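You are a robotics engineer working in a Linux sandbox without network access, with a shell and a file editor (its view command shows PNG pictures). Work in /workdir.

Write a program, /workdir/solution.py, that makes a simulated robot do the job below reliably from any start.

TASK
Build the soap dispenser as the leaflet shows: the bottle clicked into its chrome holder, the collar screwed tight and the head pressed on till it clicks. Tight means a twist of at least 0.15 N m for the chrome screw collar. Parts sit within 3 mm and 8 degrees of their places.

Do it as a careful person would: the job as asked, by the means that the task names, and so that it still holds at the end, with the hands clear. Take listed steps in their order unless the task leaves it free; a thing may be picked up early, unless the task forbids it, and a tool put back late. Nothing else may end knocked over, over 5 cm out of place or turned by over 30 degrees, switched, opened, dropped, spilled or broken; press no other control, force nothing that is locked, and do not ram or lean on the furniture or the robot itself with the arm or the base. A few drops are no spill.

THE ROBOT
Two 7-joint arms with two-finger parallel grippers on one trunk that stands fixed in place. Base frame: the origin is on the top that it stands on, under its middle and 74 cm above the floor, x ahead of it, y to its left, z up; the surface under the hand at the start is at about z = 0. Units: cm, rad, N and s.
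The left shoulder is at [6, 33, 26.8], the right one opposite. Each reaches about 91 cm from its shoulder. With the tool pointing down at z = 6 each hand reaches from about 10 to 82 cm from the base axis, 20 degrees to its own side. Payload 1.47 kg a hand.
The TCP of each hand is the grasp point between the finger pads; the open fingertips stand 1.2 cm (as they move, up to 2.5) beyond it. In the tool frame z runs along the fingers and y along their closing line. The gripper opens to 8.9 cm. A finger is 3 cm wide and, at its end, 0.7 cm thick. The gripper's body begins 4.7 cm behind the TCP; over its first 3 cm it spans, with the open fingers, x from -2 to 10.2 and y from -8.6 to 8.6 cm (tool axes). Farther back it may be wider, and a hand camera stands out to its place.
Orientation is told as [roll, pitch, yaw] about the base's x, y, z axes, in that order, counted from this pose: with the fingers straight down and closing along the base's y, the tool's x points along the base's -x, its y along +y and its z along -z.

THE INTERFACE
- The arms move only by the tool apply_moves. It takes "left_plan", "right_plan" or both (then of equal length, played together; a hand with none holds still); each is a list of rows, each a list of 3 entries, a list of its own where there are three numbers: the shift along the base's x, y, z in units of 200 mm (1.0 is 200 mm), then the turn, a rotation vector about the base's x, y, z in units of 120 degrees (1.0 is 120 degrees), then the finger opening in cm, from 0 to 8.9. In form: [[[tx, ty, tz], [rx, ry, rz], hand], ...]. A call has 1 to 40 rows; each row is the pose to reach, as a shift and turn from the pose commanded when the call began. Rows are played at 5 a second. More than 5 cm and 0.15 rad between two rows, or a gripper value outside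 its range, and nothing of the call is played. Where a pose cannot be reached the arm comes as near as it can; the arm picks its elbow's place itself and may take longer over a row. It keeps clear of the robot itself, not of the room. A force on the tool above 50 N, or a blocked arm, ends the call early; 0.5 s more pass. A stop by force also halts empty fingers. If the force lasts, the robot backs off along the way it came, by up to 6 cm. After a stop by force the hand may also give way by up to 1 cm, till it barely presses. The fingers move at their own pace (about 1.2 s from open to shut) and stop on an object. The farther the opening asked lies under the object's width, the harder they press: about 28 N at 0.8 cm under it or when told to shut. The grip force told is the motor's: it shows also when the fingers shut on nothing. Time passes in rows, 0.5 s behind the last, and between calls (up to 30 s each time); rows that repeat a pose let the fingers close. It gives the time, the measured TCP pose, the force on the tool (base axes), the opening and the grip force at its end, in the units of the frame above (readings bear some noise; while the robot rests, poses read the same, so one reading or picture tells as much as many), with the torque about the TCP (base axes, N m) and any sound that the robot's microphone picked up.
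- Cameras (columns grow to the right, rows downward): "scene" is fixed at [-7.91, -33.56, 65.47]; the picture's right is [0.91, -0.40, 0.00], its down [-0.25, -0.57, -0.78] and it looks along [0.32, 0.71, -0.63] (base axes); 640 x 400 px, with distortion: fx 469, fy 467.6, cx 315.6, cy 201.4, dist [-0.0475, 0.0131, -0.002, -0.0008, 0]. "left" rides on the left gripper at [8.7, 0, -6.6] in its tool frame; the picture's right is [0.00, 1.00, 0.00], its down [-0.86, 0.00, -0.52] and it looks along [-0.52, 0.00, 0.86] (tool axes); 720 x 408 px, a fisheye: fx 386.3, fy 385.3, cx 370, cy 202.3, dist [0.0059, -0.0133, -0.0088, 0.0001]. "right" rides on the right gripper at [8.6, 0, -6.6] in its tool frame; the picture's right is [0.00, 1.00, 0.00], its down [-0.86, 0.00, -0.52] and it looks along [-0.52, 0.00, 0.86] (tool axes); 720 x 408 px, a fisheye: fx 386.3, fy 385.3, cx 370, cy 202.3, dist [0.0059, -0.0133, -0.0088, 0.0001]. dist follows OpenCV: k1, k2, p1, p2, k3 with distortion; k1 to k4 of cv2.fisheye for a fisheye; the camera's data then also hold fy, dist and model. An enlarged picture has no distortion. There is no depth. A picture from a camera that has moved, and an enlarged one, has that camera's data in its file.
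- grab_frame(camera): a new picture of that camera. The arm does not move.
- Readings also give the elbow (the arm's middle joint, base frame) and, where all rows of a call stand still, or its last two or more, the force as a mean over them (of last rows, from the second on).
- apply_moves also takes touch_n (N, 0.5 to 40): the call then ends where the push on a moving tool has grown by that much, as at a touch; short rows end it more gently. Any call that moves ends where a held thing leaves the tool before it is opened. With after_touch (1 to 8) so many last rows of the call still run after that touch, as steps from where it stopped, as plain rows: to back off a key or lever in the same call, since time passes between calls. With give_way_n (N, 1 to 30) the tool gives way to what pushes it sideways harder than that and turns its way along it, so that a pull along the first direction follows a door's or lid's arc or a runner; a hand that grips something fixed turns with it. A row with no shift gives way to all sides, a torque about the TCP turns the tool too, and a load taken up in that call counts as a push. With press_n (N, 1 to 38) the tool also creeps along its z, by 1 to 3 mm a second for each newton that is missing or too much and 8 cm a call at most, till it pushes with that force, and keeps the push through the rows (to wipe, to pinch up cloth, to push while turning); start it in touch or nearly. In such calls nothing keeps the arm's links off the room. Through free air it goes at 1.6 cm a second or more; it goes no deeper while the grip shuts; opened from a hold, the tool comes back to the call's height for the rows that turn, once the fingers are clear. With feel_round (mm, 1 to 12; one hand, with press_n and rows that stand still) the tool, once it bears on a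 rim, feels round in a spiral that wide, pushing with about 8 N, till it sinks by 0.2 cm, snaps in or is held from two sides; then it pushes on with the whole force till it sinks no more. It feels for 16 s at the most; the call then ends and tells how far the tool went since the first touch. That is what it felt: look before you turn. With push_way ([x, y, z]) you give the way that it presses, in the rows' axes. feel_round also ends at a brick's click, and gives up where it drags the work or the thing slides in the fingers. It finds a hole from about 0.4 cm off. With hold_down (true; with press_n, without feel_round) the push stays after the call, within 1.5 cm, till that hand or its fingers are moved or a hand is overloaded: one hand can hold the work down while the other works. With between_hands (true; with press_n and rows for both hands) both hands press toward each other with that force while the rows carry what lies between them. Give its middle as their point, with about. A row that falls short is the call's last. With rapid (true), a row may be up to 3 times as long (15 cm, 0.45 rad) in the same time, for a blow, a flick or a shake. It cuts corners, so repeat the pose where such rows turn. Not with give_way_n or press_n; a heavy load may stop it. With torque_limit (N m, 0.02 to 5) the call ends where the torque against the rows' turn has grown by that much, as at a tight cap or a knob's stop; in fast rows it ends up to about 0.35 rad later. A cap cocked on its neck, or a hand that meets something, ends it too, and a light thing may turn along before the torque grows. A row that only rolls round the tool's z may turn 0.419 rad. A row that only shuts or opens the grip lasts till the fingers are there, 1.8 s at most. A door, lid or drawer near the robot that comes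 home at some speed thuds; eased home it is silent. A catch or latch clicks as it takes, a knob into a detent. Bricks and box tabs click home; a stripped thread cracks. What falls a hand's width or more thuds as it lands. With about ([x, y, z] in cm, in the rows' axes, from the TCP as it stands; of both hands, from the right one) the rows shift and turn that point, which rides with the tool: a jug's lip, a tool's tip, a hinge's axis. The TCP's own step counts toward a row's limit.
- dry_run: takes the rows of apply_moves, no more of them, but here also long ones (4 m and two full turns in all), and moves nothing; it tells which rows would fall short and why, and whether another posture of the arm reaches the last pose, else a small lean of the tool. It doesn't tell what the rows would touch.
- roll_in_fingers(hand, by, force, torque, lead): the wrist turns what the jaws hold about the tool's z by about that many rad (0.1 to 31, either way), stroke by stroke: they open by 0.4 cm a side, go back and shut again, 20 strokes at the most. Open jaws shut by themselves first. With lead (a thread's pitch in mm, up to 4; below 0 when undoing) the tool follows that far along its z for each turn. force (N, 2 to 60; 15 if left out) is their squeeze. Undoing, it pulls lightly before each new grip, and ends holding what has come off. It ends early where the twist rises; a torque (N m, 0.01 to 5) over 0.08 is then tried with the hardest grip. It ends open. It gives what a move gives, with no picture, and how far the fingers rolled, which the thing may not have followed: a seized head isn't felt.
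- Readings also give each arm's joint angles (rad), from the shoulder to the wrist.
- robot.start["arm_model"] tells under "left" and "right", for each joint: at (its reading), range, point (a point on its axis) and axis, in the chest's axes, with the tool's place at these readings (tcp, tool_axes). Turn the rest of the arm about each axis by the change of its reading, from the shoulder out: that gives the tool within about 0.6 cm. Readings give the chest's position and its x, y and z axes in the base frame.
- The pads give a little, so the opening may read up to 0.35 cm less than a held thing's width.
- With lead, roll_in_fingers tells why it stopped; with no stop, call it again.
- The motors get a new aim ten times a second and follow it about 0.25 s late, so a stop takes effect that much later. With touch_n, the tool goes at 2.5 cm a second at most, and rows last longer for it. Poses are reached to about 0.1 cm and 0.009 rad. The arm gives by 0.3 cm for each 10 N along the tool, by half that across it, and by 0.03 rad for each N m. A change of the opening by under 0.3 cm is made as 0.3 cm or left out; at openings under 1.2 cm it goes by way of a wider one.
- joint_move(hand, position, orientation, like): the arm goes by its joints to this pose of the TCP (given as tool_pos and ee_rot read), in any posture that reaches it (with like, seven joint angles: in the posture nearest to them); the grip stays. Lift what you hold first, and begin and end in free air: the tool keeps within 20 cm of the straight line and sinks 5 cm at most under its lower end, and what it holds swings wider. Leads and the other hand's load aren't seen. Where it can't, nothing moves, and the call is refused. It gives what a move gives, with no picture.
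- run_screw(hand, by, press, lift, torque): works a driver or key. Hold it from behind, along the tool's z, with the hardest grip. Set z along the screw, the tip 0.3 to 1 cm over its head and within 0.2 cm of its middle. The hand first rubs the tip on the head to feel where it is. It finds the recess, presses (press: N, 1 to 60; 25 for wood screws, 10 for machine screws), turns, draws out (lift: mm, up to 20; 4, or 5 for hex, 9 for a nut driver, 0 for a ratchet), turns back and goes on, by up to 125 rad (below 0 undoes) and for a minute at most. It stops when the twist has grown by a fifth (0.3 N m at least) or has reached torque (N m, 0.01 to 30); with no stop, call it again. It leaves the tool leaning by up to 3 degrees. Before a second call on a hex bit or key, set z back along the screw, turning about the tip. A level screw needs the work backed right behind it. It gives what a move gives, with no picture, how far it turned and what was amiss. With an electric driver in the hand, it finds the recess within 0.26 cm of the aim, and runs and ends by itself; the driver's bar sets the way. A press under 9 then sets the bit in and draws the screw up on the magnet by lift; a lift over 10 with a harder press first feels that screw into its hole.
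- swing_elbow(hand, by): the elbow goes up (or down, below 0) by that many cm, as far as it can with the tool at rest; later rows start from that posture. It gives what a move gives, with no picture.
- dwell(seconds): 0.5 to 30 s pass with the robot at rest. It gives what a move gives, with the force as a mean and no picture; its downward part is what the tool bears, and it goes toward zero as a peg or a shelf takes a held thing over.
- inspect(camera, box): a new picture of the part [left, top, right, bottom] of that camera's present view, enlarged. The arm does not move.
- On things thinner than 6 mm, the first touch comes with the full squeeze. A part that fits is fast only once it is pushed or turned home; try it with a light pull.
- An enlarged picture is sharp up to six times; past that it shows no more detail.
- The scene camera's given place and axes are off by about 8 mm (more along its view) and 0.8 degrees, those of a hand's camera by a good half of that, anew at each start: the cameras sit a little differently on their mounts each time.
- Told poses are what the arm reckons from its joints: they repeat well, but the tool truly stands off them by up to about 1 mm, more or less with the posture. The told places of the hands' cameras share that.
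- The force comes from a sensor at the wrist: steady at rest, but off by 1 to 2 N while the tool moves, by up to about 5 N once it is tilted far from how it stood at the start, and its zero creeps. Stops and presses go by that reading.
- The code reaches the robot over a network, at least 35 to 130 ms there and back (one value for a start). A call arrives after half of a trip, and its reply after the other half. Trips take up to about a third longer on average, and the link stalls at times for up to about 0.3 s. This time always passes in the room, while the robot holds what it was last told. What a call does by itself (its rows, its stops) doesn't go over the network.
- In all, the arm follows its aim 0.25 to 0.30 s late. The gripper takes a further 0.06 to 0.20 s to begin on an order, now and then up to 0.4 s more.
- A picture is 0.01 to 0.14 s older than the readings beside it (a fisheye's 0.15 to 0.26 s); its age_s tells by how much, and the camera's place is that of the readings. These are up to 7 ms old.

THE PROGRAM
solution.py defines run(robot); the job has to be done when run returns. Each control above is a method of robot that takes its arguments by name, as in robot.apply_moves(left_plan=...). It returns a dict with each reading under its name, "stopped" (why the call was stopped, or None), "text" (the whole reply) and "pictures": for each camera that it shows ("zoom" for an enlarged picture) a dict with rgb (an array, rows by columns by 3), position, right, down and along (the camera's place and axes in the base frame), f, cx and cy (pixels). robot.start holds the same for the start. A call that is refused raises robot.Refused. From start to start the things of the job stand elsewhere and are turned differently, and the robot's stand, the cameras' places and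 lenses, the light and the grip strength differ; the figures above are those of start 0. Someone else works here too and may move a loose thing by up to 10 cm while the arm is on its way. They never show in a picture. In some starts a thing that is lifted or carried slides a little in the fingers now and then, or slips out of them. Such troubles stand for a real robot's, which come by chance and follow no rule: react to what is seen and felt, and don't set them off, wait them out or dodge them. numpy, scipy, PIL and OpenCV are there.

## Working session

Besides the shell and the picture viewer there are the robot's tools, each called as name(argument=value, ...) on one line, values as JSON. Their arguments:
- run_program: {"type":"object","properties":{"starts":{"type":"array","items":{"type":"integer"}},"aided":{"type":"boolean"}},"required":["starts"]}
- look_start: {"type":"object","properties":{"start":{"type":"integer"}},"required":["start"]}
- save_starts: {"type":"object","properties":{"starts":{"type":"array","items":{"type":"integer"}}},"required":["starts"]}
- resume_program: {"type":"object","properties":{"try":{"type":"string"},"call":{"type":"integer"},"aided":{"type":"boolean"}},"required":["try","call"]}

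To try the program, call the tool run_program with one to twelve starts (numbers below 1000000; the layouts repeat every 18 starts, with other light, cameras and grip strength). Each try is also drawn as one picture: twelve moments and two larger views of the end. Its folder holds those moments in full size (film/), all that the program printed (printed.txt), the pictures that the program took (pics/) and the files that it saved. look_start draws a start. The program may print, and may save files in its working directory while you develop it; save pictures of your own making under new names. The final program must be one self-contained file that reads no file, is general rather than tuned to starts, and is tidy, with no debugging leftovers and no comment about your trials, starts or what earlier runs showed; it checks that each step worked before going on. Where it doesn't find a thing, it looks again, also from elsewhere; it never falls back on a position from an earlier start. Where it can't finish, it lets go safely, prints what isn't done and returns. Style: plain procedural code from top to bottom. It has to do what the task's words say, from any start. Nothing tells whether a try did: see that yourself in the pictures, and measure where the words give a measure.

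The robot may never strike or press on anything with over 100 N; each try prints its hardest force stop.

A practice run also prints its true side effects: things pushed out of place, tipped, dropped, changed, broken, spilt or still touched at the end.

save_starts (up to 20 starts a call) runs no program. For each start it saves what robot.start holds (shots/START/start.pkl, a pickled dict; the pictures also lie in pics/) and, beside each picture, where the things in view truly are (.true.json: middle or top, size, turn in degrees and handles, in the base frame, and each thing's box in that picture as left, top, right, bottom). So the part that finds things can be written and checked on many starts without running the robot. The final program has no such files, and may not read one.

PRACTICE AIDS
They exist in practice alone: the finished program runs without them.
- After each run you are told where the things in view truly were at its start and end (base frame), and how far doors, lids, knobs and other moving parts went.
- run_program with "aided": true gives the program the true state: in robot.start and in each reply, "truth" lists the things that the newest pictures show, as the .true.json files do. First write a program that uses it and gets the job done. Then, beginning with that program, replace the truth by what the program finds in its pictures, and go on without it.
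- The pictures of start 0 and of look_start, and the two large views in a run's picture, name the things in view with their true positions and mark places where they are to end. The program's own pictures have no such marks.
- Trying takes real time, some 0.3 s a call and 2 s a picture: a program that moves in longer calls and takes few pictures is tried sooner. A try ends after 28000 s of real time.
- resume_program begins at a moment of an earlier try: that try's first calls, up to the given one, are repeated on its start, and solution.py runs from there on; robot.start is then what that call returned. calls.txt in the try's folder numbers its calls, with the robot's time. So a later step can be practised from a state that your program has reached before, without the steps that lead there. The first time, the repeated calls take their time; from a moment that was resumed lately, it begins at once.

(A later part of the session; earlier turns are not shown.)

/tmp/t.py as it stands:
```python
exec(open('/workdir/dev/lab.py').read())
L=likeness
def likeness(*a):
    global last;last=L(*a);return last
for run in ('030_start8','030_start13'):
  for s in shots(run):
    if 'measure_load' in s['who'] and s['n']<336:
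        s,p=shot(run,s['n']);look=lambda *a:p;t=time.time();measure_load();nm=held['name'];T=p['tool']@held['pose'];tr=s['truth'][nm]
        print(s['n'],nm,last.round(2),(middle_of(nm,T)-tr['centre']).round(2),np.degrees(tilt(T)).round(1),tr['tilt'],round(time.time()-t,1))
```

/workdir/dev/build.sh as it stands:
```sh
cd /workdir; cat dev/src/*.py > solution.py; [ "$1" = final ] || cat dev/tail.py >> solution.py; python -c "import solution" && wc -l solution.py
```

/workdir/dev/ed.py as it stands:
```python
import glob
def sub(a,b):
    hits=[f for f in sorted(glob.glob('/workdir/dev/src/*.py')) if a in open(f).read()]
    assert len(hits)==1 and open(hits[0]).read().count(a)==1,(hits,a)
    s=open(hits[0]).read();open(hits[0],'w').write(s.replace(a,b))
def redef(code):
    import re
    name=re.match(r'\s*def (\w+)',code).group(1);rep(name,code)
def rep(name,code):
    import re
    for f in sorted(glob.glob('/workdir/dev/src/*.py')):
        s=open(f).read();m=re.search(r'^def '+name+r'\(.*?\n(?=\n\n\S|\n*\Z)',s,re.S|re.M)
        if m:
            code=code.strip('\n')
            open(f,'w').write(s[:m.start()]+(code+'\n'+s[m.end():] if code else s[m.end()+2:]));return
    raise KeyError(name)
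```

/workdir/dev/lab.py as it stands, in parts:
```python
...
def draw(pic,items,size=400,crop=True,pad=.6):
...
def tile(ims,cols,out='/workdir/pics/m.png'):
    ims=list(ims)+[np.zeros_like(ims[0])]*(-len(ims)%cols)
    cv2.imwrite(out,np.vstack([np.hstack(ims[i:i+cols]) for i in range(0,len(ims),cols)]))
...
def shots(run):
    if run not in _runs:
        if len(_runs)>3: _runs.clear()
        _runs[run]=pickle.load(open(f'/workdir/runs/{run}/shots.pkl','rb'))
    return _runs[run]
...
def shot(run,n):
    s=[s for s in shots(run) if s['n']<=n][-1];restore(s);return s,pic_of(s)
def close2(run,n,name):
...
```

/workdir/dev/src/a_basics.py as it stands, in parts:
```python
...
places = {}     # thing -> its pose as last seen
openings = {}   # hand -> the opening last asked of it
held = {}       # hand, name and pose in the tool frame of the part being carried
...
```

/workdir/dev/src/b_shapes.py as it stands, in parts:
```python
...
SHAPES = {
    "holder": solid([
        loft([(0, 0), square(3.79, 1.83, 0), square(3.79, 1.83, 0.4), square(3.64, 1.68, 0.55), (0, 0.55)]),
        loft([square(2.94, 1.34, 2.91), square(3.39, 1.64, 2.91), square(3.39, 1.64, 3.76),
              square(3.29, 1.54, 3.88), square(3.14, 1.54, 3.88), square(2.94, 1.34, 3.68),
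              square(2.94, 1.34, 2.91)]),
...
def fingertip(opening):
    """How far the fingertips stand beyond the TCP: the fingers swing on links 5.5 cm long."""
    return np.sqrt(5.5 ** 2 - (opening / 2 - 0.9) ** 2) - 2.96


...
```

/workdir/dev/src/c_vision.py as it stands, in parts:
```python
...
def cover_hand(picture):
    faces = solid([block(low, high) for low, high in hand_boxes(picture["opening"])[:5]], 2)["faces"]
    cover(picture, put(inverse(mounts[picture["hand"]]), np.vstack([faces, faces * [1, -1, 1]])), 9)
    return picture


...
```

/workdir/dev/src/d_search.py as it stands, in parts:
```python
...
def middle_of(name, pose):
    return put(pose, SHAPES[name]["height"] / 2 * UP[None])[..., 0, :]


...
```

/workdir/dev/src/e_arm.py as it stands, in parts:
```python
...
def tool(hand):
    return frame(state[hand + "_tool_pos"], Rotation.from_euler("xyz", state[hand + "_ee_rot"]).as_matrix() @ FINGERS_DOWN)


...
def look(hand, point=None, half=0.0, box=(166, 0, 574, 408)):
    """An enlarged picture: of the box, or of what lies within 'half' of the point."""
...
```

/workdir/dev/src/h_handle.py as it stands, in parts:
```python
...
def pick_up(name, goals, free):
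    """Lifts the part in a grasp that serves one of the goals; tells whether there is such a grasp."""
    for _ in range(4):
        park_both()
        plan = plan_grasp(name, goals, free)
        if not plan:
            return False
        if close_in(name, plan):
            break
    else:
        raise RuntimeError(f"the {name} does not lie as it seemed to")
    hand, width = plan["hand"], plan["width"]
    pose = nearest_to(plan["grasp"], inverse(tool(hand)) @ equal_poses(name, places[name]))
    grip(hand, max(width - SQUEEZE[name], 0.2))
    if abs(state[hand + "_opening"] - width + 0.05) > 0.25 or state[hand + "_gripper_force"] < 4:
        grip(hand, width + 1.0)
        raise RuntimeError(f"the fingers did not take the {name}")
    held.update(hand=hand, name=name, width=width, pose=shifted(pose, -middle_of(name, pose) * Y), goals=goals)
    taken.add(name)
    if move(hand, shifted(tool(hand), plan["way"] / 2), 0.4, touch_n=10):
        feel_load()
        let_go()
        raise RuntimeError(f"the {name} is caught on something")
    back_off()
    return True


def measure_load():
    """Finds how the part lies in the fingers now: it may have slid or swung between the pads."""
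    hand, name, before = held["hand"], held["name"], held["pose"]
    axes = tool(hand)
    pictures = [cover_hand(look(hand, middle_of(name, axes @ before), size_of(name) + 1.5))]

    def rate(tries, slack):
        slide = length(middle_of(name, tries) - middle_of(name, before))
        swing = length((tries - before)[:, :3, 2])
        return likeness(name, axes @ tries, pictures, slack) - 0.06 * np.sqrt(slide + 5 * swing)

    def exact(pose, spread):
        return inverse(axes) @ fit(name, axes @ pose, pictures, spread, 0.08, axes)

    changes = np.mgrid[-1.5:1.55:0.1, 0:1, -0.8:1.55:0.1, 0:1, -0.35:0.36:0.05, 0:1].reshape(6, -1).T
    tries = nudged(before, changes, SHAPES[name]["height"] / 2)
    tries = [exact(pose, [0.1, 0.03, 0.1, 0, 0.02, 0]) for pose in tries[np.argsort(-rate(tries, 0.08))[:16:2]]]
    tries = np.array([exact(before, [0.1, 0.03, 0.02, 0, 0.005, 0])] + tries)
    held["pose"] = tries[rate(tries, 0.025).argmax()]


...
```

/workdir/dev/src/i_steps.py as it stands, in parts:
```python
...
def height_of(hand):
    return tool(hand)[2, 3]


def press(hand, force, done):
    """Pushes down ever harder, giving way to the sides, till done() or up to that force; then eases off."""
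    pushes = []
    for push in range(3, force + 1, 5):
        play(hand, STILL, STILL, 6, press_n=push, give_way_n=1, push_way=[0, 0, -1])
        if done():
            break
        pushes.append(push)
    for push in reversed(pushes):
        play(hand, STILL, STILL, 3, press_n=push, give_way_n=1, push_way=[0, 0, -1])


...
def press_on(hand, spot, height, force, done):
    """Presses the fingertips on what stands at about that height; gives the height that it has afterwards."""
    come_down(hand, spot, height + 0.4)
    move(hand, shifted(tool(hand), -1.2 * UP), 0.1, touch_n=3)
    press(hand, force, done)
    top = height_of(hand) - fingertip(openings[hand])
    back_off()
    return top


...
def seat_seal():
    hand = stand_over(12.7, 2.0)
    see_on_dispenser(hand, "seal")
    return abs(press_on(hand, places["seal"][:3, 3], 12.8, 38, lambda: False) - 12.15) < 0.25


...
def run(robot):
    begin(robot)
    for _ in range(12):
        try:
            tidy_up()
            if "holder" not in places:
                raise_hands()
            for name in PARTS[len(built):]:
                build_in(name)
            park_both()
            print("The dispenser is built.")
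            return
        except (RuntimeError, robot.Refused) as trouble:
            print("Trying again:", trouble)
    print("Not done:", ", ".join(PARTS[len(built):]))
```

```bash
cd /workdir; sed -i -E "s/square\(2.9, 1.35, 8\.[0-9]+\)/square(2.9, 1.35, 8.3)/" dev/src/b_shapes.py; python - <<'EOF'
exec(open('/workdir/dev/ed.py').read())
sub("- 0.06 * np.sqrt(slide + 5 * swing)","- 0.06 * np.sqrt(slide + stiffness * swing)")
sub('''    axes = tool(hand)
    pictures = [cover_hand(look(hand, middle_of(name, axes @ before)''','''    axes, stiffness = tool(hand), 50 if name == "bottle" else 5
    pictures = [cover_hand(look(hand, middle_of(name, axes @ before)''')
sub("exact(pose, [0.1, 0.03, 0.1, 0, 0.02, 0])","exact(pose, [0.1, 0.03, 0.1, 0, 0.05 / stiffness, 0])")
sub("exact(before, [0.1, 0.03, 0.02, 0, 0.005, 0])","exact(before, [0.1, 0.03, 0.02, 0, 0.025 / stiffness, 0])")
sub('''    return abs(press_on(hand, places["seal"][:3, 3], 12.8, 38, lambda: False) - 12.15) < 0.25''','''    return abs(press_on(hand, places["seal"][:3, 3], 12.8, 38, lambda: tips_at(hand) < 12.25) - 12.15) < 0.25''')
sub('''    top = height_of(hand) - fingertip(openings[hand])
''','''    top = tips_at(hand)
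''')
sub('''def press(hand''','''def tips_at(hand):
    return height_of(hand) - fingertip(openings[hand])


def press(hand''')
sub("for _ in range(12):\n        try:","for _ in range(4):\n        try:")
EOF
python /tmp/t.py | grep bottle; bash dev/build.sh
```

```text
54 bottle [0.34 0.34 0.34 0.34 0.34 0.4  0.34 0.32 0.39] [-0.1  -0.05 -0.01] 89.8 90 0.3
63 bottle [0.16 0.37 0.4  0.39 0.37 0.3  0.34 0.35 0.31] [-0.11 -0.07 -0.55] 0.1 0 0.2
155 bottle [0.2  0.45 0.38 0.34 0.35 0.38 0.31 0.34 0.38] [ 0.03  0.14 -0.05] 0.1 0 0.2
247 bottle [0.31 0.31 0.32 0.3  0.32 0.38 0.32 0.32 0.33] [ 0.03  0.64 -0.19] 0.2 7 0.2
335 bottle [0.33 0.33 0.32 0.33 0.26 0.34 0.27 0.43 0.31] [-0.01  0.67 -0.14] 0.1 7 0.2
55 bottle [0.26 0.38 0.35 0.3  0.38 0.35 0.33 0.34 0.33] [-0.28  0.3   0.08] 90.1 90 0.2
64 bottle [0.27 0.37 0.34 0.41 0.39 0.35 0.29 0.34 0.36] [ 0.01  0.04 -0.46] 0.2 0 0.2
1727 solution.py
```

run_program(starts=[13,8,6,10], aided=true)

```text
start 13: the program ran to its end; ended at 815 s after 627 calls; force stops 0; side effects: none; picture: runs/031_start13/film.png
truly, at the start (base frame, cm): blue neck seal middle [45.0, -19.1, 0.5], turned 166.0 degrees; white pump chamber middle [40.9, -53.8, 1.0], turned 88.0 degrees; steel valve ball middle [29.6, -32.0, 2.5], turned -90.0 degrees; steel pump spring middle [15.5, -16.1, 1.3], turned 60.0 degrees; green pump piston middle [34.2, -34.8, 4.2], turned -90.0 degrees; frosted square bottle middle [43.9, -32.4, 2.9], turned -80.0 degrees; chrome screw collar middle [37.5, 12.3, 1.7], turned 46.0 degrees; chrome pump head middle [20.0, -35.8, 1.4], turned -1.0 degrees; leaflet middle [63.2, -11.5, 13.3], turned -86.0 degrees; pump parts board middle [32.0, -39.0, 4.4], turned -90.0 degrees; wash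 bag middle [48.4, -71.8, 6.3], turned 6.0 degrees; wash bag middle [48.5, 34.1, 6.3], turned -6.0 degrees
truly, at the end (base frame, cm): blue neck seal middle [30.0, -19.0, 11.8], turned 179.0 degrees; white pump chamber middle [30.0, -19.0, 7.0], turned -25.0 degrees; steel valve ball middle [30.0, -19.0, 8.7], turned -113.0 degrees; steel pump spring middle [29.9, -18.9, 9.8], turned 81.0 degrees; green pump piston middle [30.0, -18.9, 14.2], turned -49.0 degrees; frosted square bottle middle [30.0, -19.0, 6.2], turned 86.0 degrees; chrome screw collar middle [30.0, -19.0, 12.0], turned -9.0 degrees; chrome pump head middle [17.8, -48.8, 1.4], turned 27.0 degrees; pump parts board middle [32.0, -39.0, 4.4], turned -90.0 degrees
Trying again: the spring cannot be brought to its place as it is held
Trying again: the head has slipped out of the fingers
Trying again: no hand can get at the head
Trying again: no hand can get at the head
Not done: head

start 8: the program ran to its end; ended at 772 s after 804 calls; force stops 1, the hardest at 61 N; side effects: none; picture: runs/031_start8/film.png
truly, at the start (base frame, cm): blue neck seal middle [44.1, 52.1, 0.5], turned 139.0 degrees; white pump chamber middle [19.7, 5.4, 1.0], turned -92.0 degrees; steel valve ball middle [38.6, 19.7, 2.5], turned -95.0 degrees; steel pump spring middle [13.4, 21.5, 1.3], turned 176.0 degrees; green pump piston middle [42.9, 16.6, 4.2], turned -95.0 degrees; frosted square bottle middle [33.7, 35.0, 2.9], turned 59.0 degrees; chrome screw collar middle [46.7, 33.1, 1.7], turned -178.0 degrees; chrome pump head middle [46.7, -10.3, 1.4], turned -4.0 degrees; pump parts board middle [40.4, 12.6, 4.4], turned -95.0 degrees; leaflet middle [63.6, 22.7, 13.3], turned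 -96.0 degrees; wash bag middle [48.5, 74.1, 6.3], turned -6.0 degrees; wash bag middle [48.4, -31.8, 6.3], turned 6.0 degrees
truly, at the end (base frame, cm): blue neck seal middle [30.0, 20.9, 11.8], turned 71.0 degrees; white pump chamber middle [30.0, 21.0, 7.0], turned -132.0 degrees; steel valve ball middle [30.0, 21.0, 8.7], turned -114.0 degrees; steel pump spring middle [11.8, 22.9, 0.8], turned -134.0 degrees; green pump piston middle [42.9, 16.5, 4.2], turned -95.0 degrees; frosted square bottle middle [30.0, 21.0, 6.2], turned 89.0 degrees; chrome screw collar middle [46.7, 33.1, 1.7], turned -178.0 degrees; chrome pump head middle [46.7, -10.3, 1.4], turned -4.0 degrees
Trying again: the spring has slipped out of the fingers
Trying again: no hand can get at the spring
Trying again: no hand can get at the spring
Trying again: no hand can get at the spring
Not done: spring, piston, collar, head

start 6: the program ran to its end; ended at 163 s after 73 calls; force stops 0; side effects: none; picture: runs/031_start6/film.png
truly, at the start (base frame, cm): blue neck seal middle [28.2, -0.1, 0.5], turned -139.0 degrees; white pump chamber middle [41.0, -41.2, 1.0], turned -145.0 degrees; steel valve ball middle [17.4, -21.8, 2.5], turned -83.0 degrees; steel pump spring middle [27.0, -46.1, 1.3], turned 43.0 degrees; green pump piston middle [22.3, -24.0, 4.2], turned -83.0 degrees; frosted square bottle middle [12.4, 10.8, 2.9], turned -42.0 degrees; chrome screw collar middle [27.2, 8.2, 1.7], turned -31.0 degrees; chrome pump head middle [12.6, -2.3, 1.4], turned -66.0 degrees; leaflet middle [50.5, -1.6, 13.3], turned -90.0 degrees; wash bag middle [38.4, -61.8, 6.3], turned 6.0 degrees; pump parts board middle [20.6, -28.4, 4.4], turned -83.0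 degrees
truly, at the end (base frame, cm): blue neck seal middle [28.2, -0.1, 0.5], turned -139.0 degrees; white pump chamber middle [41.0, -41.2, 1.0], turned -145.0 degrees; steel valve ball middle [17.4, -21.8, 2.5], turned -83.0 degrees; steel pump spring middle [27.0, -46.1, 1.3], turned 43.0 degrees; green pump piston middle [22.3, -24.0, 4.2], turned -83.0 degrees; frosted square bottle middle [12.4, 10.8, 2.9], turned -42.0 degrees; chrome screw collar middle [27.2, 8.2, 1.7], turned -31.0 degrees; chrome pump head middle [12.6, -2.3, 1.4], turned -66.0 degrees; wash bag middle [38.5, 44.1, 6.3], turned -6.0 degrees; wash bag middle [38.4, -61.8, 6.3], turned 6.0 degrees
Trying again: no hand can get at the bottle
Trying again: no hand can get at the bottle
Trying again: no hand can get at the bottle
Trying again: no hand can get at the bottle
Not done: bottle, seal, chamber, ball, spring, piston, collar, head

start 10: the program ran to its end; ended at 466 s after 357 calls; force stops 0; side effects: dp board is still touched; picture: runs/031_start10/film.png
truly, at the start (base frame, cm): blue neck seal middle [27.5, -8.0, 0.5], turned -19.0 degrees; white pump chamber middle [17.5, -37.8, 1.0], turned 165.0 degrees; steel valve ball middle [28.6, -31.3, 2.5], turned -95.0 degrees; steel pump spring middle [16.4, -18.7, 1.3], turned -139.0 degrees; green pump piston middle [32.9, -34.5, 4.2], turned -95.0 degrees; frosted square bottle middle [38.2, 12.0, 2.9], turned 57.0 degrees; chrome screw collar middle [24.4, 12.5, 1.7], turned -99.0 degrees; chrome pump head middle [42.1, -49.2, 1.4], turned 94.0 degrees; wash bag middle [48.4, -71.8, 6.3], turned 6.0 degrees; pump parts board middle [30.3, -38.5, 4.4], turned -95.0 degrees; leaflet middle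 [62.4, -32.0, 13.3], turned -99.0 degrees; wash bag middle [48.5, 34.1, 6.3], turned -6.0 degrees
truly, at the end (base frame, cm): blue neck seal middle [30.0, -19.0, 11.8], turned -34.0 degrees; white pump chamber middle [30.0, -19.0, 7.0], turned -160.0 degrees; steel valve ball middle [28.6, -30.4, 10.2], turned -90.0 degrees; steel pump spring middle [16.4, -18.7, 1.3], turned -139.0 degrees; green pump piston middle [33.2, -33.9, 10.3], turned -90.0 degrees; frosted square bottle middle [30.0, -19.0, 6.2], turned 90.0 degrees; chrome screw collar middle [24.4, 12.5, 1.7], turned -99.0 degrees; chrome pump head middle [42.1, -49.2, 1.4], turned 94.0 degrees; pump parts board middle [31.0, -37.5, 8.5], turned -90.0 degrees; leaflet middle [62.4, -32.0, 13.3], turned -99.0 degrees
Trying again: the hand met something on its way to the bottle
Trying again: the ball cannot be brought to its place as it is held
Trying again: the ball cannot be brought to its place as it is held
Trying again: the ball cannot be brought to its place as it is held
Not done: ball, spring, piston, collar, head
```

```bash
cd /workdir; cat > tools/lg.sh <<'EOF'
# lg.sh run [from to] : summary lines, or all lines in a call range
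f=$(ls -d /workdir/runs/*$1 | tail -1)/log.txt
if [ -z "$3" ]; then grep -v '\]   \.' $f | grep -v '^      ' | awk -F'[][]' -v a=${2:-0} '$2>=a' | sed -E 's/ at \[[^]]*\] tilt/ tilt/; s/ \(call [0-9]+\)//; s/ \([0-9]s\)//; s/  +/ /g' | cut -c1-190
else awk -F'[][]' -v a=$2 -v b=$3 '$2>=a && $2<=b' $f | sed -E 's/\/play//; s/  +/ /g; s/stopped in row ([0-9]+) \([a-z]+ hand\)/@\1/' | cut -c1-${4:-170}; fi
EOF
bash tools/lg.sh 031_start13 270 | grep -v close_in | sed -E 's/scores \[([^ ]+) [^]]*\]/kept \1/'
```

```text
[275] measure_load kept 0.39 in tool [0.04 0. 2.11] ball tilt 0.5 | TRUE [29.5, -32.0, 10.4] tilt 1 yaw -90.0 err [ 0.02 -0.01 -0.01]
[281] aim score [0.55] spot [ 29.99 -18.96 0. ] chamber tilt 0.0 | TRUE [30.0, -19.0, 7.0] tilt 0 yaw -20.0 err [-0.01 0.04 0. ]
[283] measure_load kept 0.46 in tool [0.03 0. 2.12] ball tilt 14.3 | TRUE [30.0, -19.2, 17.1] tilt 0 yaw -90.0 err [-0.03 0.03 -0.06]
[287] lower ball True bottom [ 30.03 -18.96 12.73]
[295] build_in ===== ball DONE t=382.6 real=514 sounds ['snap']
[305] plan_grasp spring goalz 11.7 left pitch 0 width 1.58 merit 1.67 at [ 15.55 -16.12 3.39] way [0. 0. 8.]
[312] find_near score 0.48 spring tilt 0.0 | TRUE [15.5, -16.1, 1.3] tilt 0 yaw 60.0 err [-0.07 0.08 -0.05]
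[321] measure_load kept 0.29 in tool [0.17 0.02 2.13] spring tilt 8.6 | TRUE [15.5, -16.2, 9.4] tilt 0 yaw 60.0 err [ 0.02 -0.02 -0.06]
[321] PRINT Trying again: the spring cannot be brought to its place as it is held
[322] measure_load kept 0.46 in tool [0.16 0.03 2.13] spring tilt 8.6 | TRUE [15.5, -16.2, 9.4] tilt 0 yaw 60.0 err [ 0.01 -0.01 -0.06]
[326] measure_load kept 0.44 in tool [0.17 0.03 2.13] spring tilt 0.1 | TRUE [26.0, 0.9, 6.0] tilt 9 yaw 104.0 err [-0. -0.03 -0.08]
[341] plan_grasp spring goalz 11.7 left pitch 0 width 1.58 merit 1.70 at [26.03 0.76 3.47] way [0. 0. 8.]
[346] find_near score 0.52 spring tilt 0.0 | TRUE [26.2, 0.7, 1.3] tilt 0 yaw 105.0 err [-0.06 0.03 -0.05]
[355] measure_load kept 0.26 in tool [-0.22 -0.01 2.43] spring tilt 6.3 | TRUE [26.1, 0.8, 9.3] tilt 1 yaw 105.0 err [-0.1 0.14 -0.32]
[362] aim score [0.52] spot [ 29.93 -19. 0. ] chamber tilt 0.0 | TRUE [30.0, -19.0, 7.0] tilt 0 yaw -20.0 err [-0.07 0. -0.03]
[364] measure_load kept 0.49 in tool [-0.22 -0.01 2.43] spring tilt 0.2 | TRUE [30.0, -19.4, 18.0] tilt 6 yaw 89.0 err [-0.08 0.21 -0.28]
[368] lower spring True bottom [ 29.9 -19. 12.02]
[375] build_in ===== spring DONE t=475.9 real=617 sounds ['snap']
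[385] plan_grasp piston goalz 10.5 right pitch 0 width 1.0 merit 2.22 at [ 34.14 -34.86 5.8 ] way [0. 0. 8.] (14s)
[391] find_near score 0.42 piston tilt 0.0 | TRUE [34.2, -34.8, 4.2] tilt 0 yaw -90.0 err [-0.07 -0.01 0. ]
[400] measure_load kept 0.32 in tool [0.05 0.02 1.62] piston tilt 0.4 | TRUE [34.2, -34.9, 12.3] tilt 1 yaw -89.0 err [-0.01 0.03 -0.04]
[406] aim score [0.37] spot [ 29.94 -19.08 0. ] chamber tilt 0.0 | TRUE [30.0, -19.1, 7.0] tilt 0 yaw -20.0 err [-0.06 0.02 0.02]
[408] measure_load kept 0.35 in tool [0.06 0.01 1.61] piston tilt 0.3 | TRUE [30.0, -19.1, 19.8] tilt 0 yaw -45.0 err [-0.04 0.01 -0.01]
[417] lower piston True bottom [ 29.92 -19.1 10.59]
[426] see_on_dispenser score [0.3] piston tilt 0.6 | TRUE [29.9, -19.1, 14.0] tilt 0 yaw -45.0 err [-0.04 -0.05 -0.16]
[426] build_in ===== piston DONE t=541.7 real=721 sounds ['snap'] (17s)
[437] plan_grasp collar goalz 10.9 left pitch 0 width 4.55 merit 1.87 at [37.53 12.21 2.84] way [0. 0. 8.]
[443] find_near score 0.53 collar tilt 0.0 | TRUE [37.5, 12.3, 1.7] tilt 0 yaw 46.0 err [-0.12 0.04 -0. ]
[452] measure_load kept 0.42 in tool [ 0.08 -0. 1.2 ] collar tilt 0.6 | TRUE [37.5, 12.2, 9.7] tilt 0 yaw 46.0 err [-0.06 0.06 -0.01]
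[458] aim score [0.22] spot [ 29.78 -18.97 0. ] piston tilt 1.7 | TRUE [29.9, -19.1, 14.0] tilt 0 yaw -45.0 err [-0.05 0.07 -0.23]
[460] measure_load kept 0.35 in tool [ 0.07 -0. 1.21] collar tilt 0.3 | TRUE [29.9, -19.2, 23.1] tilt 1 yaw 2.0 err [-0.07 -0.01 -0.07]
[476] lower collar True bottom [ 29.92 -18.93 11.05]
[487] see_on_dispenser score [0.39] collar tilt 0.7 | TRUE [30.0, -19.0, 12.7] tilt 0 yaw 3.0 err [-0. 0. 0.03]
[542] see_on_dispenser score [0.43] collar tilt 0.5 | TRUE [30.0, -19.0, 12.0] tilt 0 yaw -9.0 err [-0.04 -0.04 -0.07]
[542] build_in ===== collar DONE t=681.9 real=989 sounds ['snap', 'pop', 'snap', 'pop', 'snap']
[558] plan_grasp head goalz 17.1 left pitch 10 width 3.12 merit 2.13 at [ 20.09 -33.88 3.97] way [0. 0. 8.] (13s)
[565] find_near score 0.55 head tilt 0.0 | TRUE [20.0, -35.8, 1.4] tilt 0 yaw -1.0 err [-0.03 0.12 -0. ]
[574] measure_load kept 0.34 in tool [-0.22 -0. 2.69] head tilt 0.1 | TRUE [19.9, -35.7, 9.3] tilt 0 yaw -1.0 err [0.03 0. 0. ]
[580] aim score [0.21] spot [ 29.96 -19.09 0. ] piston tilt 4.8 | TRUE [30.0, -19.0, 14.0] tilt 0 yaw -51.0 err [ 0.24 -0.15 -0.17]
[582] measure_load kept 0.25 in tool [-0.19 -0. 2.65] head tilt 0.3 | TRUE [28.3, -19.0, 22.6] tilt 0 yaw -90.0 err [ 0.01 -0.04 0.03]
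[597] PRINT Trying again: the head has slipped out of the fingers
[614] survey 
[615] plan_grasp head goalz 17.1 NONE
[620] find_near score 0.45 head tilt 180.0 | TRUE [17.8, -48.8, 1.4] tilt 180 yaw 27.0 err [-0.06 -0.01 -0. ]
[621] plan_grasp head goalz 17.1 NONE
[621] plan_grasp head goalz 0.1 NONE
[621] PRINT Trying again: no hand can get at the head
[621] plan_grasp head goalz 17.1 NONE
[626] find_near score 0.40 head tilt 180.0 | TRUE [17.8, -48.8, 1.4] tilt 180 yaw 27.0 err [-0.08 0.03 -0. ]
[627] plan_grasp head goalz 17.1 NONE
[627] plan_grasp head goalz 0.1 NONE
[627] PRINT Trying again: no hand can get at the head
[627] PRINT Not done: head
[627] END cpu 140 real 1202
```

```bash
cd /workdir; bash tools/lg.sh 031_start13 314 320 130; echo; bash tools/lg.sh 031_start13 463 545 125 | grep -v come_down | cut -d' ' -f1,3- ; bash tools/lg.sh 031_start13 583 598 150
```

```text
[314] . close_in/move l [15.42, -15.98, 5.58] F [-0.2, 0.3, 0.0] Mz 0.0 o 2.56 0.1 {'touch_n': 5} 
[315] . close_in/move l [15.45, -16.06, 4.17] F [-0.2, 0.2, -0.2] Mz -0.01 o 2.56 0.1 {'touch_n': 5} 
[316] . close_in/move l [15.4, -15.91, 3.31] F [0.0, -0.2, 0.1] Mz -0.01 o 2.56 0.1 {'touch_n': 5} 
[317] close_in spring True last score [0.45] (1s)
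[318] . pick_up/grip l [15.41, -15.92, 3.33] F [-0.1, -0.2, 0.3] Mz -0.01 o 1.55 17.4 
[319] . pick_up/move l [15.37, -15.93, 7.36] F [-0.2, 0.1, -0.1] Mz -0.02 o 1.55 17.8 {'touch_n': 10} 
[320] . glide/move l [15.49, -16.05, 11.44] F [0.0, 0.1, -0.1] Mz 0.0 o 1.55 17.7 

[463] lower/move l [29.79, -18.86, 20.67] F [-0.3, 0.0, -0.3] Mz 0.0 o 4.46 21.6 {'touch_n': 4} 
[464] lower/move l [29.71, -18.96, 15.05] F [0.2, 0.0, 0.5] Mz -0.03 o 4.46 21.2 {'touch_n': 3} @33: TOUCH as 
[465] lower/press l [29.71, -18.97, 15.05] F [-0.8, 1.7, 3.4] Mz 0.02 o 4.46 21.7 {'press_n': 3} 
[466] lower/press l [29.69, -18.95, 15.05] F [1.1, -0.1, 3.1] Mz -0.03 o 4.46 20.8 {'press_n': 3} 
[467] lower/move l [29.66, -18.91, 15.46] F [0.2, 0.2, 0.0] Mz -0.02 o 4.46 21.1 
[468] lower/move l [29.71, -18.81, 15.12] F [0.0, -0.3, 0.0] Mz -0.01 o 4.46 21.9 
[469] lower/move l [29.76, -18.81, 15.01] F [0.7, 0.1, -0.1] Mz 0.0 o 4.46 21.8 {'touch_n': 3} @3: TOUCH as w 
[470] lower/press l [29.83, -18.86, 14.94] F [1.6, -0.2, 2.8] Mz 0.01 o 4.46 22.1 {'press_n': 3} 
[471] lower/press l [29.84, -18.86, 14.64] F [0.6, -0.5, 0.2] Mz -0.01 o 4.46 21.4 {'press_n': 3} 
[472] lower/move l [29.82, -18.87, 15.27] F [-0.1, 0.3, -0.5] Mz -0.02 o 4.46 21.3 
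[473] lower/move l [29.81, -18.93, 14.91] F [0.9, 1.1, -0.3] Mz 0.01 o 4.46 21.5 
[474] lower/move l [29.83, -18.92, 14.68] F [0.9, 0.8, -0.5] Mz -0.01 o 4.46 22.0 {'touch_n': 3} @5: TOUCH as w 
[475] lower/press l [29.84, -18.86, 14.38] F [0.8, -0.2, -0.3] Mz -0.01 o 4.46 20.9 {'press_n': 3} 
[476] lower/press l [29.88, -18.87, 13.96] F [1.3, 0.4, 0.1] Mz -0.01 o 4.46 21.5 {'press_n': 3} 
[476] collar True bottom [ 29.92 -18.93 11.05] (0s)
[477] let_go/grip l [29.87, -18.87, 13.94] F [-0.1, 0.2, 0.2] Mz -0.02 o 5.0 0.0 
[478] let_go/grip l [29.87, -18.87, 13.94] F [-0.1, 0.3, -0.1] Mz -0.01 o 5.51 0.1 
[479] glide/move l [29.74, -18.86, 24.35] F [-0.3, 0.2, 0.0] Mz -0.01 o 5.51 0.1 
[480] go/park/travel l [45.53, 32.94, 38.76] F [-0.1, -0.2, -0.1] Mz 0.0 o 5.51 0.0 
[481] go/park/travel l [26.02, 44.95, 44.98] F [-0.3, 0.2, 0.3] Mz 0.0 o 5.51 0.0 
[482] go/grip r [25.97, -45.03, 44.98] F [-0.8, -0.2, -0.1] Mz -0.01 o 5.62 0.1 
[483] go/go_to_any/travel r [29.93, -19.12, 23.74] F [-0.6, 0.0, -0.3] Mz 0.0 o 5.62 0.0 
[486] glide/move r [23.92, -21.13, 23.7] F [-0.5, 0.0, -0.4] Mz -0.01 o 5.62 0.1 
[487] score [0.39] collar at [ 30. -19. 12.73] tilt 0.7 | TRUE [30.0, -19.0, 12.7] tilt 0 yaw 3.0 (call 487)
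[488] glide/move r [30.0, -19.04, 23.79] F [-0.2, -0.2, -0.1] Mz 0.0 o 5.62 0.0 
[504] screw_collar/roll r [29.97, -19.01, 13.66] F [-0.1, 0.2, -0.2] Mz -0.01 o 5.62 0.0 
[505] screw_collar/move r [30.02, -18.99, 13.74] F [-0.8, 0.0, -0.1] Mz 0.0 o 5.62 0.2 
[506] screw_collar/grip r [29.99, -19.01, 13.74] F [-0.7, 0.0, -0.2] Mz -0.01 o 4.57 21.3 
[507] screw_collar/roll r [30.0, -19.04, 13.58] F [-0.9, 0.2, 2.9] Mz 0.02 o 4.57 21.8 {'press_n': 4, 'torque_limit': 0.1} 
[508] screw_collar/grip r [29.94, -19.07, 13.38] F [-0.7, 0.1, 0.0] Mz 0.0 o 5.54 0.1 HEARD snap
[509] screw_collar/roll r [29.91, -19.07, 13.39] F [-0.4, 0.2, 0.3] Mz 0.01 o 5.54 0.1 
[510] screw_collar/move r [30.03, -19.04, 13.67] F [-0.1, -0.1, -0.3] Mz -0.01 o 5.54 0.0 
[511] screw_collar/grip r [30.01, -19.05, 13.67] F [-0.9, -0.6, 0.0] Mz -0.01 o 4.54 21.2 
[512] screw_collar/roll r [29.97, -19.01, 13.51] F [1.8, -0.2, 3.4] Mz 0.02 o 4.54 21.1 {'press_n': 4, 'torque_limit': 0.1}
[513] screw_collar/grip r [29.97, -19.01, 13.5] F [-0.4, 0.2, -0.6] Mz 0.0 o 5.65 0.0 
[514] screw_collar/roll r [29.87, -18.97, 13.33] F [-0.4, -0.1, 0.0] Mz 0.0 o 5.65 0.0 
[515] screw_collar/move r [29.96, -19.05, 13.68] F [-0.4, 0.0, -0.3] Mz 0.0 o 5.65 0.1 
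[516] screw_collar/grip r [29.98, -19.04, 13.69] F [-0.3, 0.1, 0.2] Mz 0.01 o 4.54 21.2 
[517] screw_collar/roll r [29.97, -19.03, 13.52] F [1.0, 2.8, 1.8] Mz 0.02 o 4.54 21.7 {'press_n': 4, 'torque_limit': 0.1} 
[518] screw_collar/grip r [29.92, -19.06, 13.44] F [-0.2, -0.3, -0.3] Mz 0.0 o 5.54 0.0 
[519] screw_collar/roll r [29.95, -19.07, 13.45] F [-0.8, -0.1, -0.2] Mz 0.0 o 5.54 0.0 
[520] screw_collar/move r [29.99, -18.97, 13.64] F [-0.2, 0.1, 0.0] Mz 0.0 o 5.54 0.1 
[521] screw_collar/grip r [29.97, -18.98, 13.65] F [-0.2, 0.1, 0.5] Mz -0.01 o 4.57 22.9 
[522] screw_collar/roll r [30.0, -19.06, 13.49] F [-1.3, 0.4, 3.3] Mz 0.02 o 4.57 23.1 {'press_n': 4, 'torque_limit': 0.1} 
[523] screw_collar/grip r [29.95, -19.09, 13.34] F [-0.3, 0.0, -0.3] Mz 0.0 o 5.54 0.1 
[524] screw_collar/roll r [29.95, -19.04, 13.37] F [-0.6, 0.1, 0.0] Mz 0.0 o 5.54 0.0 
[525] screw_collar/move r [29.96, -19.05, 13.66] F [-0.4, 0.4, 0.2] Mz -0.01 o 5.54 0.1 
[526] screw_collar/grip r [29.99, -19.03, 13.66] F [-0.1, 0.7, 0.3] Mz 0.01 o 4.46 21.5 
[527] screw_collar/roll r [29.97, -19.1, 13.61] F [-0.5, -0.9, 0.6] Mz -0.02 o 4.46 20.9 {'press_n': 4, 'torque_limit': 0.1
[528] screw_collar/roll r [29.98, -19.02, 13.62] F [-1.3, -0.9, 1.1] Mz 0.0 o 4.46 20.3 
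[529] screw_collar/roll r [29.98, -19.02, 13.62] F [-0.5, 0.3, 0.1] Mz 0.01 o 4.46 20.7 
[530] screw_collar/roll r [29.98, -19.02, 13.61] F [-0.4, -0.1, 0.0] Mz 0.0 o 4.46 20.7 
[531] screw_collar/roll r [29.96, -19.01, 13.62] F [-0.7, -0.2, 0.2] Mz 0.02 o 4.46 20.7 
[532] screw_collar/roll r [29.96, -19.04, 13.61] F [-0.9, 0.0, 0.0] Mz 0.0 o 4.46 21.2 
[533] screw_collar/roll r [29.96, -19.06, 13.61] F [-0.6, -0.6, 0.3] Mz 0.04 o 4.46 20.0 
[534] screw_collar/roll r [29.98, -19.04, 13.63] F [-0.9, -2.1, 1.3] Mz 0.07 o 4.46 20.6 
[535] screw_collar/roll r [29.97, -19.06, 13.62] F [-1.1, -3.2, 1.5] Mz 0.51 o 4.46 21.1 
[536] screw_collar/grip r [29.97, -19.05, 13.62] F [-0.5, 0.6, 0.1] Mz 0.0 o 5.62 0.0 HEARD snap
[537] screw_collar/roll r [29.96, -19.05, 13.59] F [-0.2, 0.3, 0.1] Mz 0.0 o 5.62 0.1 
[538] glide/move r [30.02, -18.98, 23.74] F [0.2, -0.1, -0.3] Mz 0.0 o 5.62 0.0 
[541] glide/move r [24.0, -21.01, 23.74] F [-0.1, 0.2, -0.1] Mz -0.01 o 5.62 0.1 
[542] score [0.43] collar at [ 29.96 -19.04 11.93] tilt 0.5 | TRUE [30.0, -19.0, 12.0] tilt 0 yaw -9.0 (call
[542] ===== collar DONE t=681.9 real=989 sounds ['snap', 'pop', 'snap', 'pop', 'snap'] (7s)
[543] park_both/park/travel r [25.97, -45.1, 45.06] F [0.1, 0.1, -0.3] Mz -0.02 o 5.62 0.1 
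[583] . lower/move l [30.17, -19.27, 22.93] F [-0.3, 0.2, 0.2] Mz -0.01 o 3.1 17.7 {'touch_n': 4} 
[584] . lower/move l [30.26, -19.24, 22.32] F [-0.6, 0.1, 0.1] Mz -0.01 o 3.1 17.2 {'touch_n': 4} 
[585] . lower/move l [30.13, -19.21, 21.82] F [-0.1, 0.3, 0.3] Mz 0.0 o 3.1 17.8 {'touch_n': 4} 
[586] . lower/move l [30.22, -19.24, 21.32] F [-0.4, 0.6, 1.6] Mz 0.0 o 3.1 17.4 {'touch_n': 3} 
[587] . lower/press l [30.24, -19.26, 21.27] F [-0.6, 0.6, 3.0] Mz 0.0 o 3.1 17.6 {'press_n': 3} 
[588] . lower/press l [30.29, -19.29, 21.25] F [-0.5, 0.2, 6.8] Mz 0.0 o 3.1 17.8 {'press_n': 8} 
[589] . lower/press l [30.39, -19.37, 21.13] F [0.2, 0.6, 12.1] Mz 0.0 o 3.1 17.7 {'press_n': 13} 
[590] . lower/press l [30.47, -19.48, 20.67] F [1.2, 1.0, 16.1] Mz 0.0 o 3.02 18.0 {'press_n': 18} 
[591] . lower/press l [30.49, -19.55, 20.08] F [1.2, -0.6, 18.7] Mz -0.03 o 3.02 17.6 {'press_n': 23} 
[592] . lower/press l [30.45, -19.5, 18.13] F [-0.2, 0.2, 15.5] Mz 0.0 o 3.02 15.8 {'press_n': 28} HEARD snap
[593] . lower/press l [30.35, -19.3, 16.7] F [-0.3, -0.4, 5.2] Mz 0.0 o 2.74 13.0 {'press_n': 23} 
[594] . lower/press l [30.31, -19.2, 15.89] F [-0.2, 0.2, -0.1] Mz -0.01 o 2.09 4.2 {'press_n': 18} @3: the held thing left the tool; the commanded p 
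[595] . lower/press l [30.4, -19.44, 15.6] F [0.0, 0.6, 9.7] Mz -0.01 o 2.12 4.0 {'press_n': 13} 
[596] . lower/press l [30.37, -19.42, 15.59] F [-0.1, 0.2, 8.3] Mz -0.01 o 2.12 5.0 {'press_n': 8} 
[597] . lower/press l [30.34, -19.29, 15.58] F [-0.7, 0.9, 3.8] Mz 0.0 o 2.12 4.6 {'press_n': 3} 
[597] PRINT Trying again: the head has slipped out of the fingers
[598] . glide/move l [30.17, -19.19, 25.19] F [-0.5, 0.5, -0.1] Mz -0.01 o 2.05 3.2 HEARD pop
```

```bash
cd /workdir; cat > /tmp/t2.py <<'EOF'
exec(open('/workdir/dev/lab.py').read())
ims=[];r='031_start13'
for n in (458,580):
    s,P=close2(r,n,'piston')
    nxt=[x for x in shots(r) if x['n']>n][0]['places']['piston']
    ims.append(draw(P[1],[(SHAPES['piston'],nxt)],480,pad=1))
for n in (295,375):
    s,p=shot(r,n);ims.append(cv2.resize(p['rgb'][:,:,::-1],(480,480)))
for n in (321,364):
    s,p=shot(r,n);ims.append(draw(p,[(SHAPES['spring'],p['tool']@held['pose'])],480,pad=1))
tile(ims,3)
EOF
python /tmp/t2.py
```

```text
(no output)
```

View /workdir/pics/m.png

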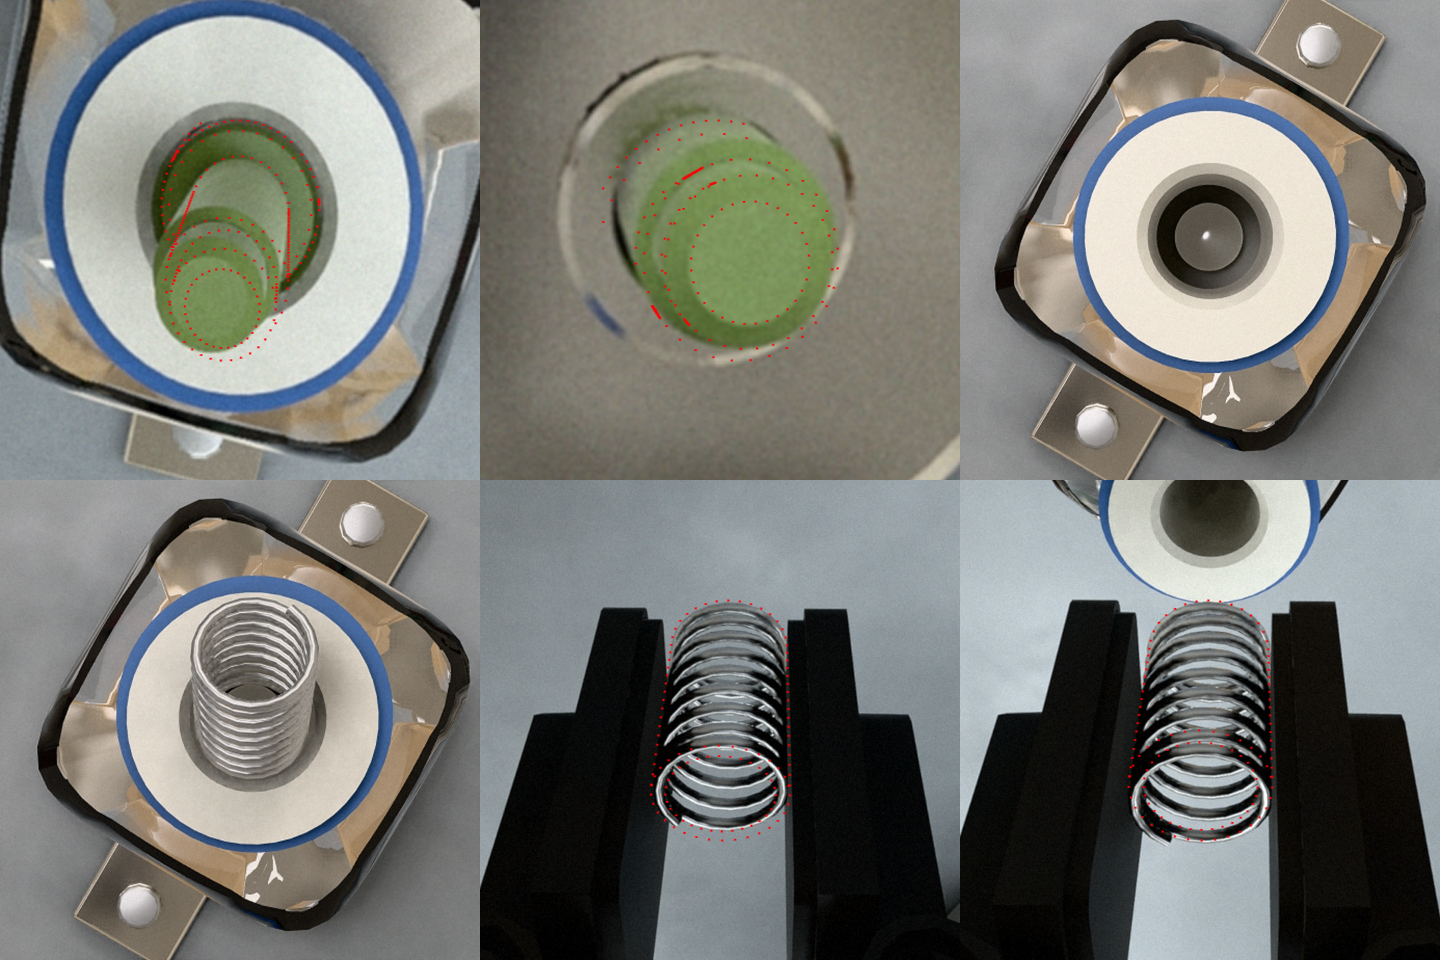

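```bash
cd /workdir; f() { bash tools/lg.sh $1 $2 | grep -v close_in | sed -E 's/scores \[([^ ]+) [^]]*\]/kept \1/'; }; f 031_start8 50 | grep -v -e aim -e see_on -e plan_gr| head -32; grep -h -B6 -A1 -i 'above\|61\.[0-9], \|force on the tool' runs/031_start8/log.txt | cut -c1-180 | head -24; echo; f 031_start6 0 | head -9; grep -m4 -e dry -e REFUSED runs/031_start6/log.txt;grep -m1 "    bottle" runs/031_start6/log.txt; echo; f 031_start10 0 | grep -i -e ball -e PRINT | head -6
```

```text
[64] find_near score 0.33 bottle tilt 90.0 | TRUE [33.7, 35.0, 2.9] tilt 90 yaw 59.0 err [-0.03 0.31 -0.01]
[79] find_near score 0.32 bottle tilt 90.0 | TRUE [33.7, 35.0, 2.9] tilt 90 yaw 59.0 err [-0.11 0.03 -0.01]
[88] measure_load kept 0.33 in tool [-0.73 -0.01 1.54] bottle tilt 89.7 | TRUE [33.6, 35.0, 10.9] tilt 90 yaw -111.0 err [-0.06 0.04 -0.02]
[90] REFUSED joint_move it found no way there; nothing moved
[91] REFUSED joint_move it found no way there; nothing moved
[99] measure_load kept 0.36 in tool [-0.73 -0.01 1.54] bottle tilt 0.2 | TRUE [30.1, 21.0, 13.5] tilt 0 yaw 90.0 err [-0.03 0.06 0.04]
[103] lower bottle True bottom [30.05 20.99 0.82]
[126] press_on top 11.85 sounds ['snap']
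[126] build_in ===== bottle DONE t=186.7 real=256 sounds ['snap'] (49s)
[142] find_near score 0.62 seal tilt 0.0 | TRUE [44.1, 52.1, 0.5] tilt 0 yaw 139.0 err [-0.09 0.05 -0.05]
[151] measure_load kept 0.45 in tool [-0.05 -0. 2.42] seal tilt 0.2 | TRUE [44.0, 52.1, 8.5] tilt 0 yaw 139.0 err [-0.09 0.02 -0.15]
[159] measure_load kept 0.48 in tool [-0.03 0. 2.38] seal tilt 0.2 | TRUE [30.1, 21.0, 16.4] tilt 0 yaw 71.0 err [ 0.02 -0.01 -0.06]
[163] lower seal True bottom [29.95 21.02 11.82]
[183] press_on top 12.18 sounds ['snap']
[183] build_in ===== seal DONE t=248.9 real=333 sounds ['snap']
[200] find_near score 0.57 chamber tilt 83.0 | TRUE [19.7, 5.4, 1.0] tilt 83 yaw -92.0 err [0.02 0.02 0.05]
[209] measure_load kept 0.36 in tool [ 2.53 -0. 2.87] chamber tilt 82.3 | TRUE [19.6, 5.4, 8.9] tilt 82 yaw -92.0 err [0.03 0.02 0.04]
[217] measure_load kept 0.33 in tool [2.37 0. 3.09] chamber tilt 3.1 | TRUE [29.8, 21.1, 21.7] tilt 2 yaw -131.0 err [-0.15 0.12 0.03]
[221] lower chamber True bottom [29.92 20.98 6.22]
[243] press_on top 12.43 sounds ['snap']
[243] build_in ===== chamber DONE t=328.1 real=460 sounds ['snap']
[259] find_near score 0.49 ball tilt 0.0 | TRUE [38.6, 19.7, 2.5] tilt 0 yaw -95.0 err [-0.1 0.03 -0.05]
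[268] measure_load kept 0.51 in tool [ 0.07 -0. 2.11] ball tilt 0.4 | TRUE [38.6, 19.7, 10.4] tilt 7 yaw -94.0 err [-0.05 0. -0.09]
[276] measure_load kept 0.51 in tool [ 0.06 -0. 2.11] ball tilt 0.3 | TRUE [30.1, 20.9, 17.4] tilt 7 yaw -109.0 err [-0.05 -0.02 -0.04]
[280] lower ball True bottom [30. 20.96 12.63]
[286] build_in ===== ball DONE t=376.3 real=511 sounds ['snap']
[385] find_near score 0.48 spring tilt 0.0 | TRUE [13.4, 21.5, 1.3] tilt 0 yaw 176.0 err [-0.05 -0.06 -0.05]
[393] PRINT Trying again: the spring has slipped out of the fingers
[409] survey 
[418] REFUSED joint_move it found no way there; nothing moved
[420] REFUSED joint_move it found no way there; nothing moved
[421] REFUSED joint_move it found no way there; nothing moved
[176]   . come_down/move/play l [29.95, 21.0, 15.73] F [0.3, 0.1, -0.1] Mz 0.0 o 1.95 0.0 {'touch_n': 4}  
[177]   . press_on/move/play l [30.01, 20.99, 15.1] F [0.0, 0.3, 0.9] Mz 0.0 o 1.95 0.0 {'touch_n': 3} stopped in row 9 (left hand): TOUCH as w 
[178]   . press_on/press/play l [30.0, 21.0, 15.09] F [1.0, -1.3, 2.4] Mz 0.0 o 1.95 0.1 {'press_n': 3}  
[179]   . press_on/press/play l [30.0, 21.02, 14.93] F [-0.8, -1.0, 6.8] Mz -0.01 o 1.95 0.2 {'press_n': 8}  
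[180]   . press_on/press/play l [30.01, 21.02, 14.69] F [0.9, -0.8, 10.0] Mz 0.0 o 1.95 0.2 {'press_n': 13}  
[181]   . press_on/press/play l [30.03, 21.02, 14.69] F [0.1, 1.4, 9.4] Mz -0.05 o 1.95 0.0 {'press_n': 8}  
[182]   . press_on/press/play l [29.91, 21.08, 14.72] F [0.1, 0.2, 0.7] Mz 0.01 o 1.95 0.2 {'press_n': 3} stopped in row 3 (left hand): the force on the tool passed its limit at 61
[183]   . glide/move/play l [29.94, 20.93, 19.11] F [0.3, -0.2, 0.3] Mz 0.0 o 1.95 0.0   

[16] fit_mount left 0.51
[29] fit_mount right 0.47
[29] survey 
[30] plan_grasp bottle goalz 0.6 NONE
[35] find_near score 0.21 bottle tilt 0.0 | TRUE [12.4, 10.8, 2.9] tilt 90 yaw -42.0 err [36.01 2.66 2.8 ]
[45] plan_grasp bottle goalz 0.6 left pitch -20 width 5.8 merit 2.03 at [48.41 13.67 8. ] way [-0.01 1.39 7.88]
[52] find_near score 0.21 bottle tilt 103.3 | TRUE [12.4, 10.8, 2.9] tilt 90 yaw -42.0 err [34.03 1.26 1.32]
[53] plan_grasp bottle goalz 0.6 NONE
[53] plan_grasp bottle goalz 2.9 NONE
      bottle at [43.76 13.85  2.89] tilt 90.0 | TRUE [12.4, 10.8, 2.9] tilt 90 yaw -42.0 (call 29) err [31.36  3.05 -0.01]

[50] PRINT Trying again: the hand met something on its way to the bottle
[290] plan_grasp ball goalz 12.6 left pitch 0 width 1.1 merit 1.93 at [ 28.51 -31.2 4.48] way [0. 0. 8.]
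[297] find_near score 0.32 ball tilt 0.0 | TRUE [28.6, -31.3, 2.5] tilt 0 yaw -95.0 err [-0.03 -0.26 -1.16]
[309] plan_grasp ball goalz 12.6 right pitch 0 width 1.1 merit 1.46 at [ 28.57 -31.56 3.47] way [3.57 0.23 7.16] (15s)
[315] find_near score 0.26 ball tilt 0.0 | TRUE [28.6, -31.3, 2.5] tilt 0 yaw -95.0 err [-0.37 -5.83 -1.16]
[325] plan_grasp ball goalz 12.6 right pitch 0 width 1.1 merit 1.53 at [ 28.23 -37.13 3.47] way [0. 0. 8.]
```

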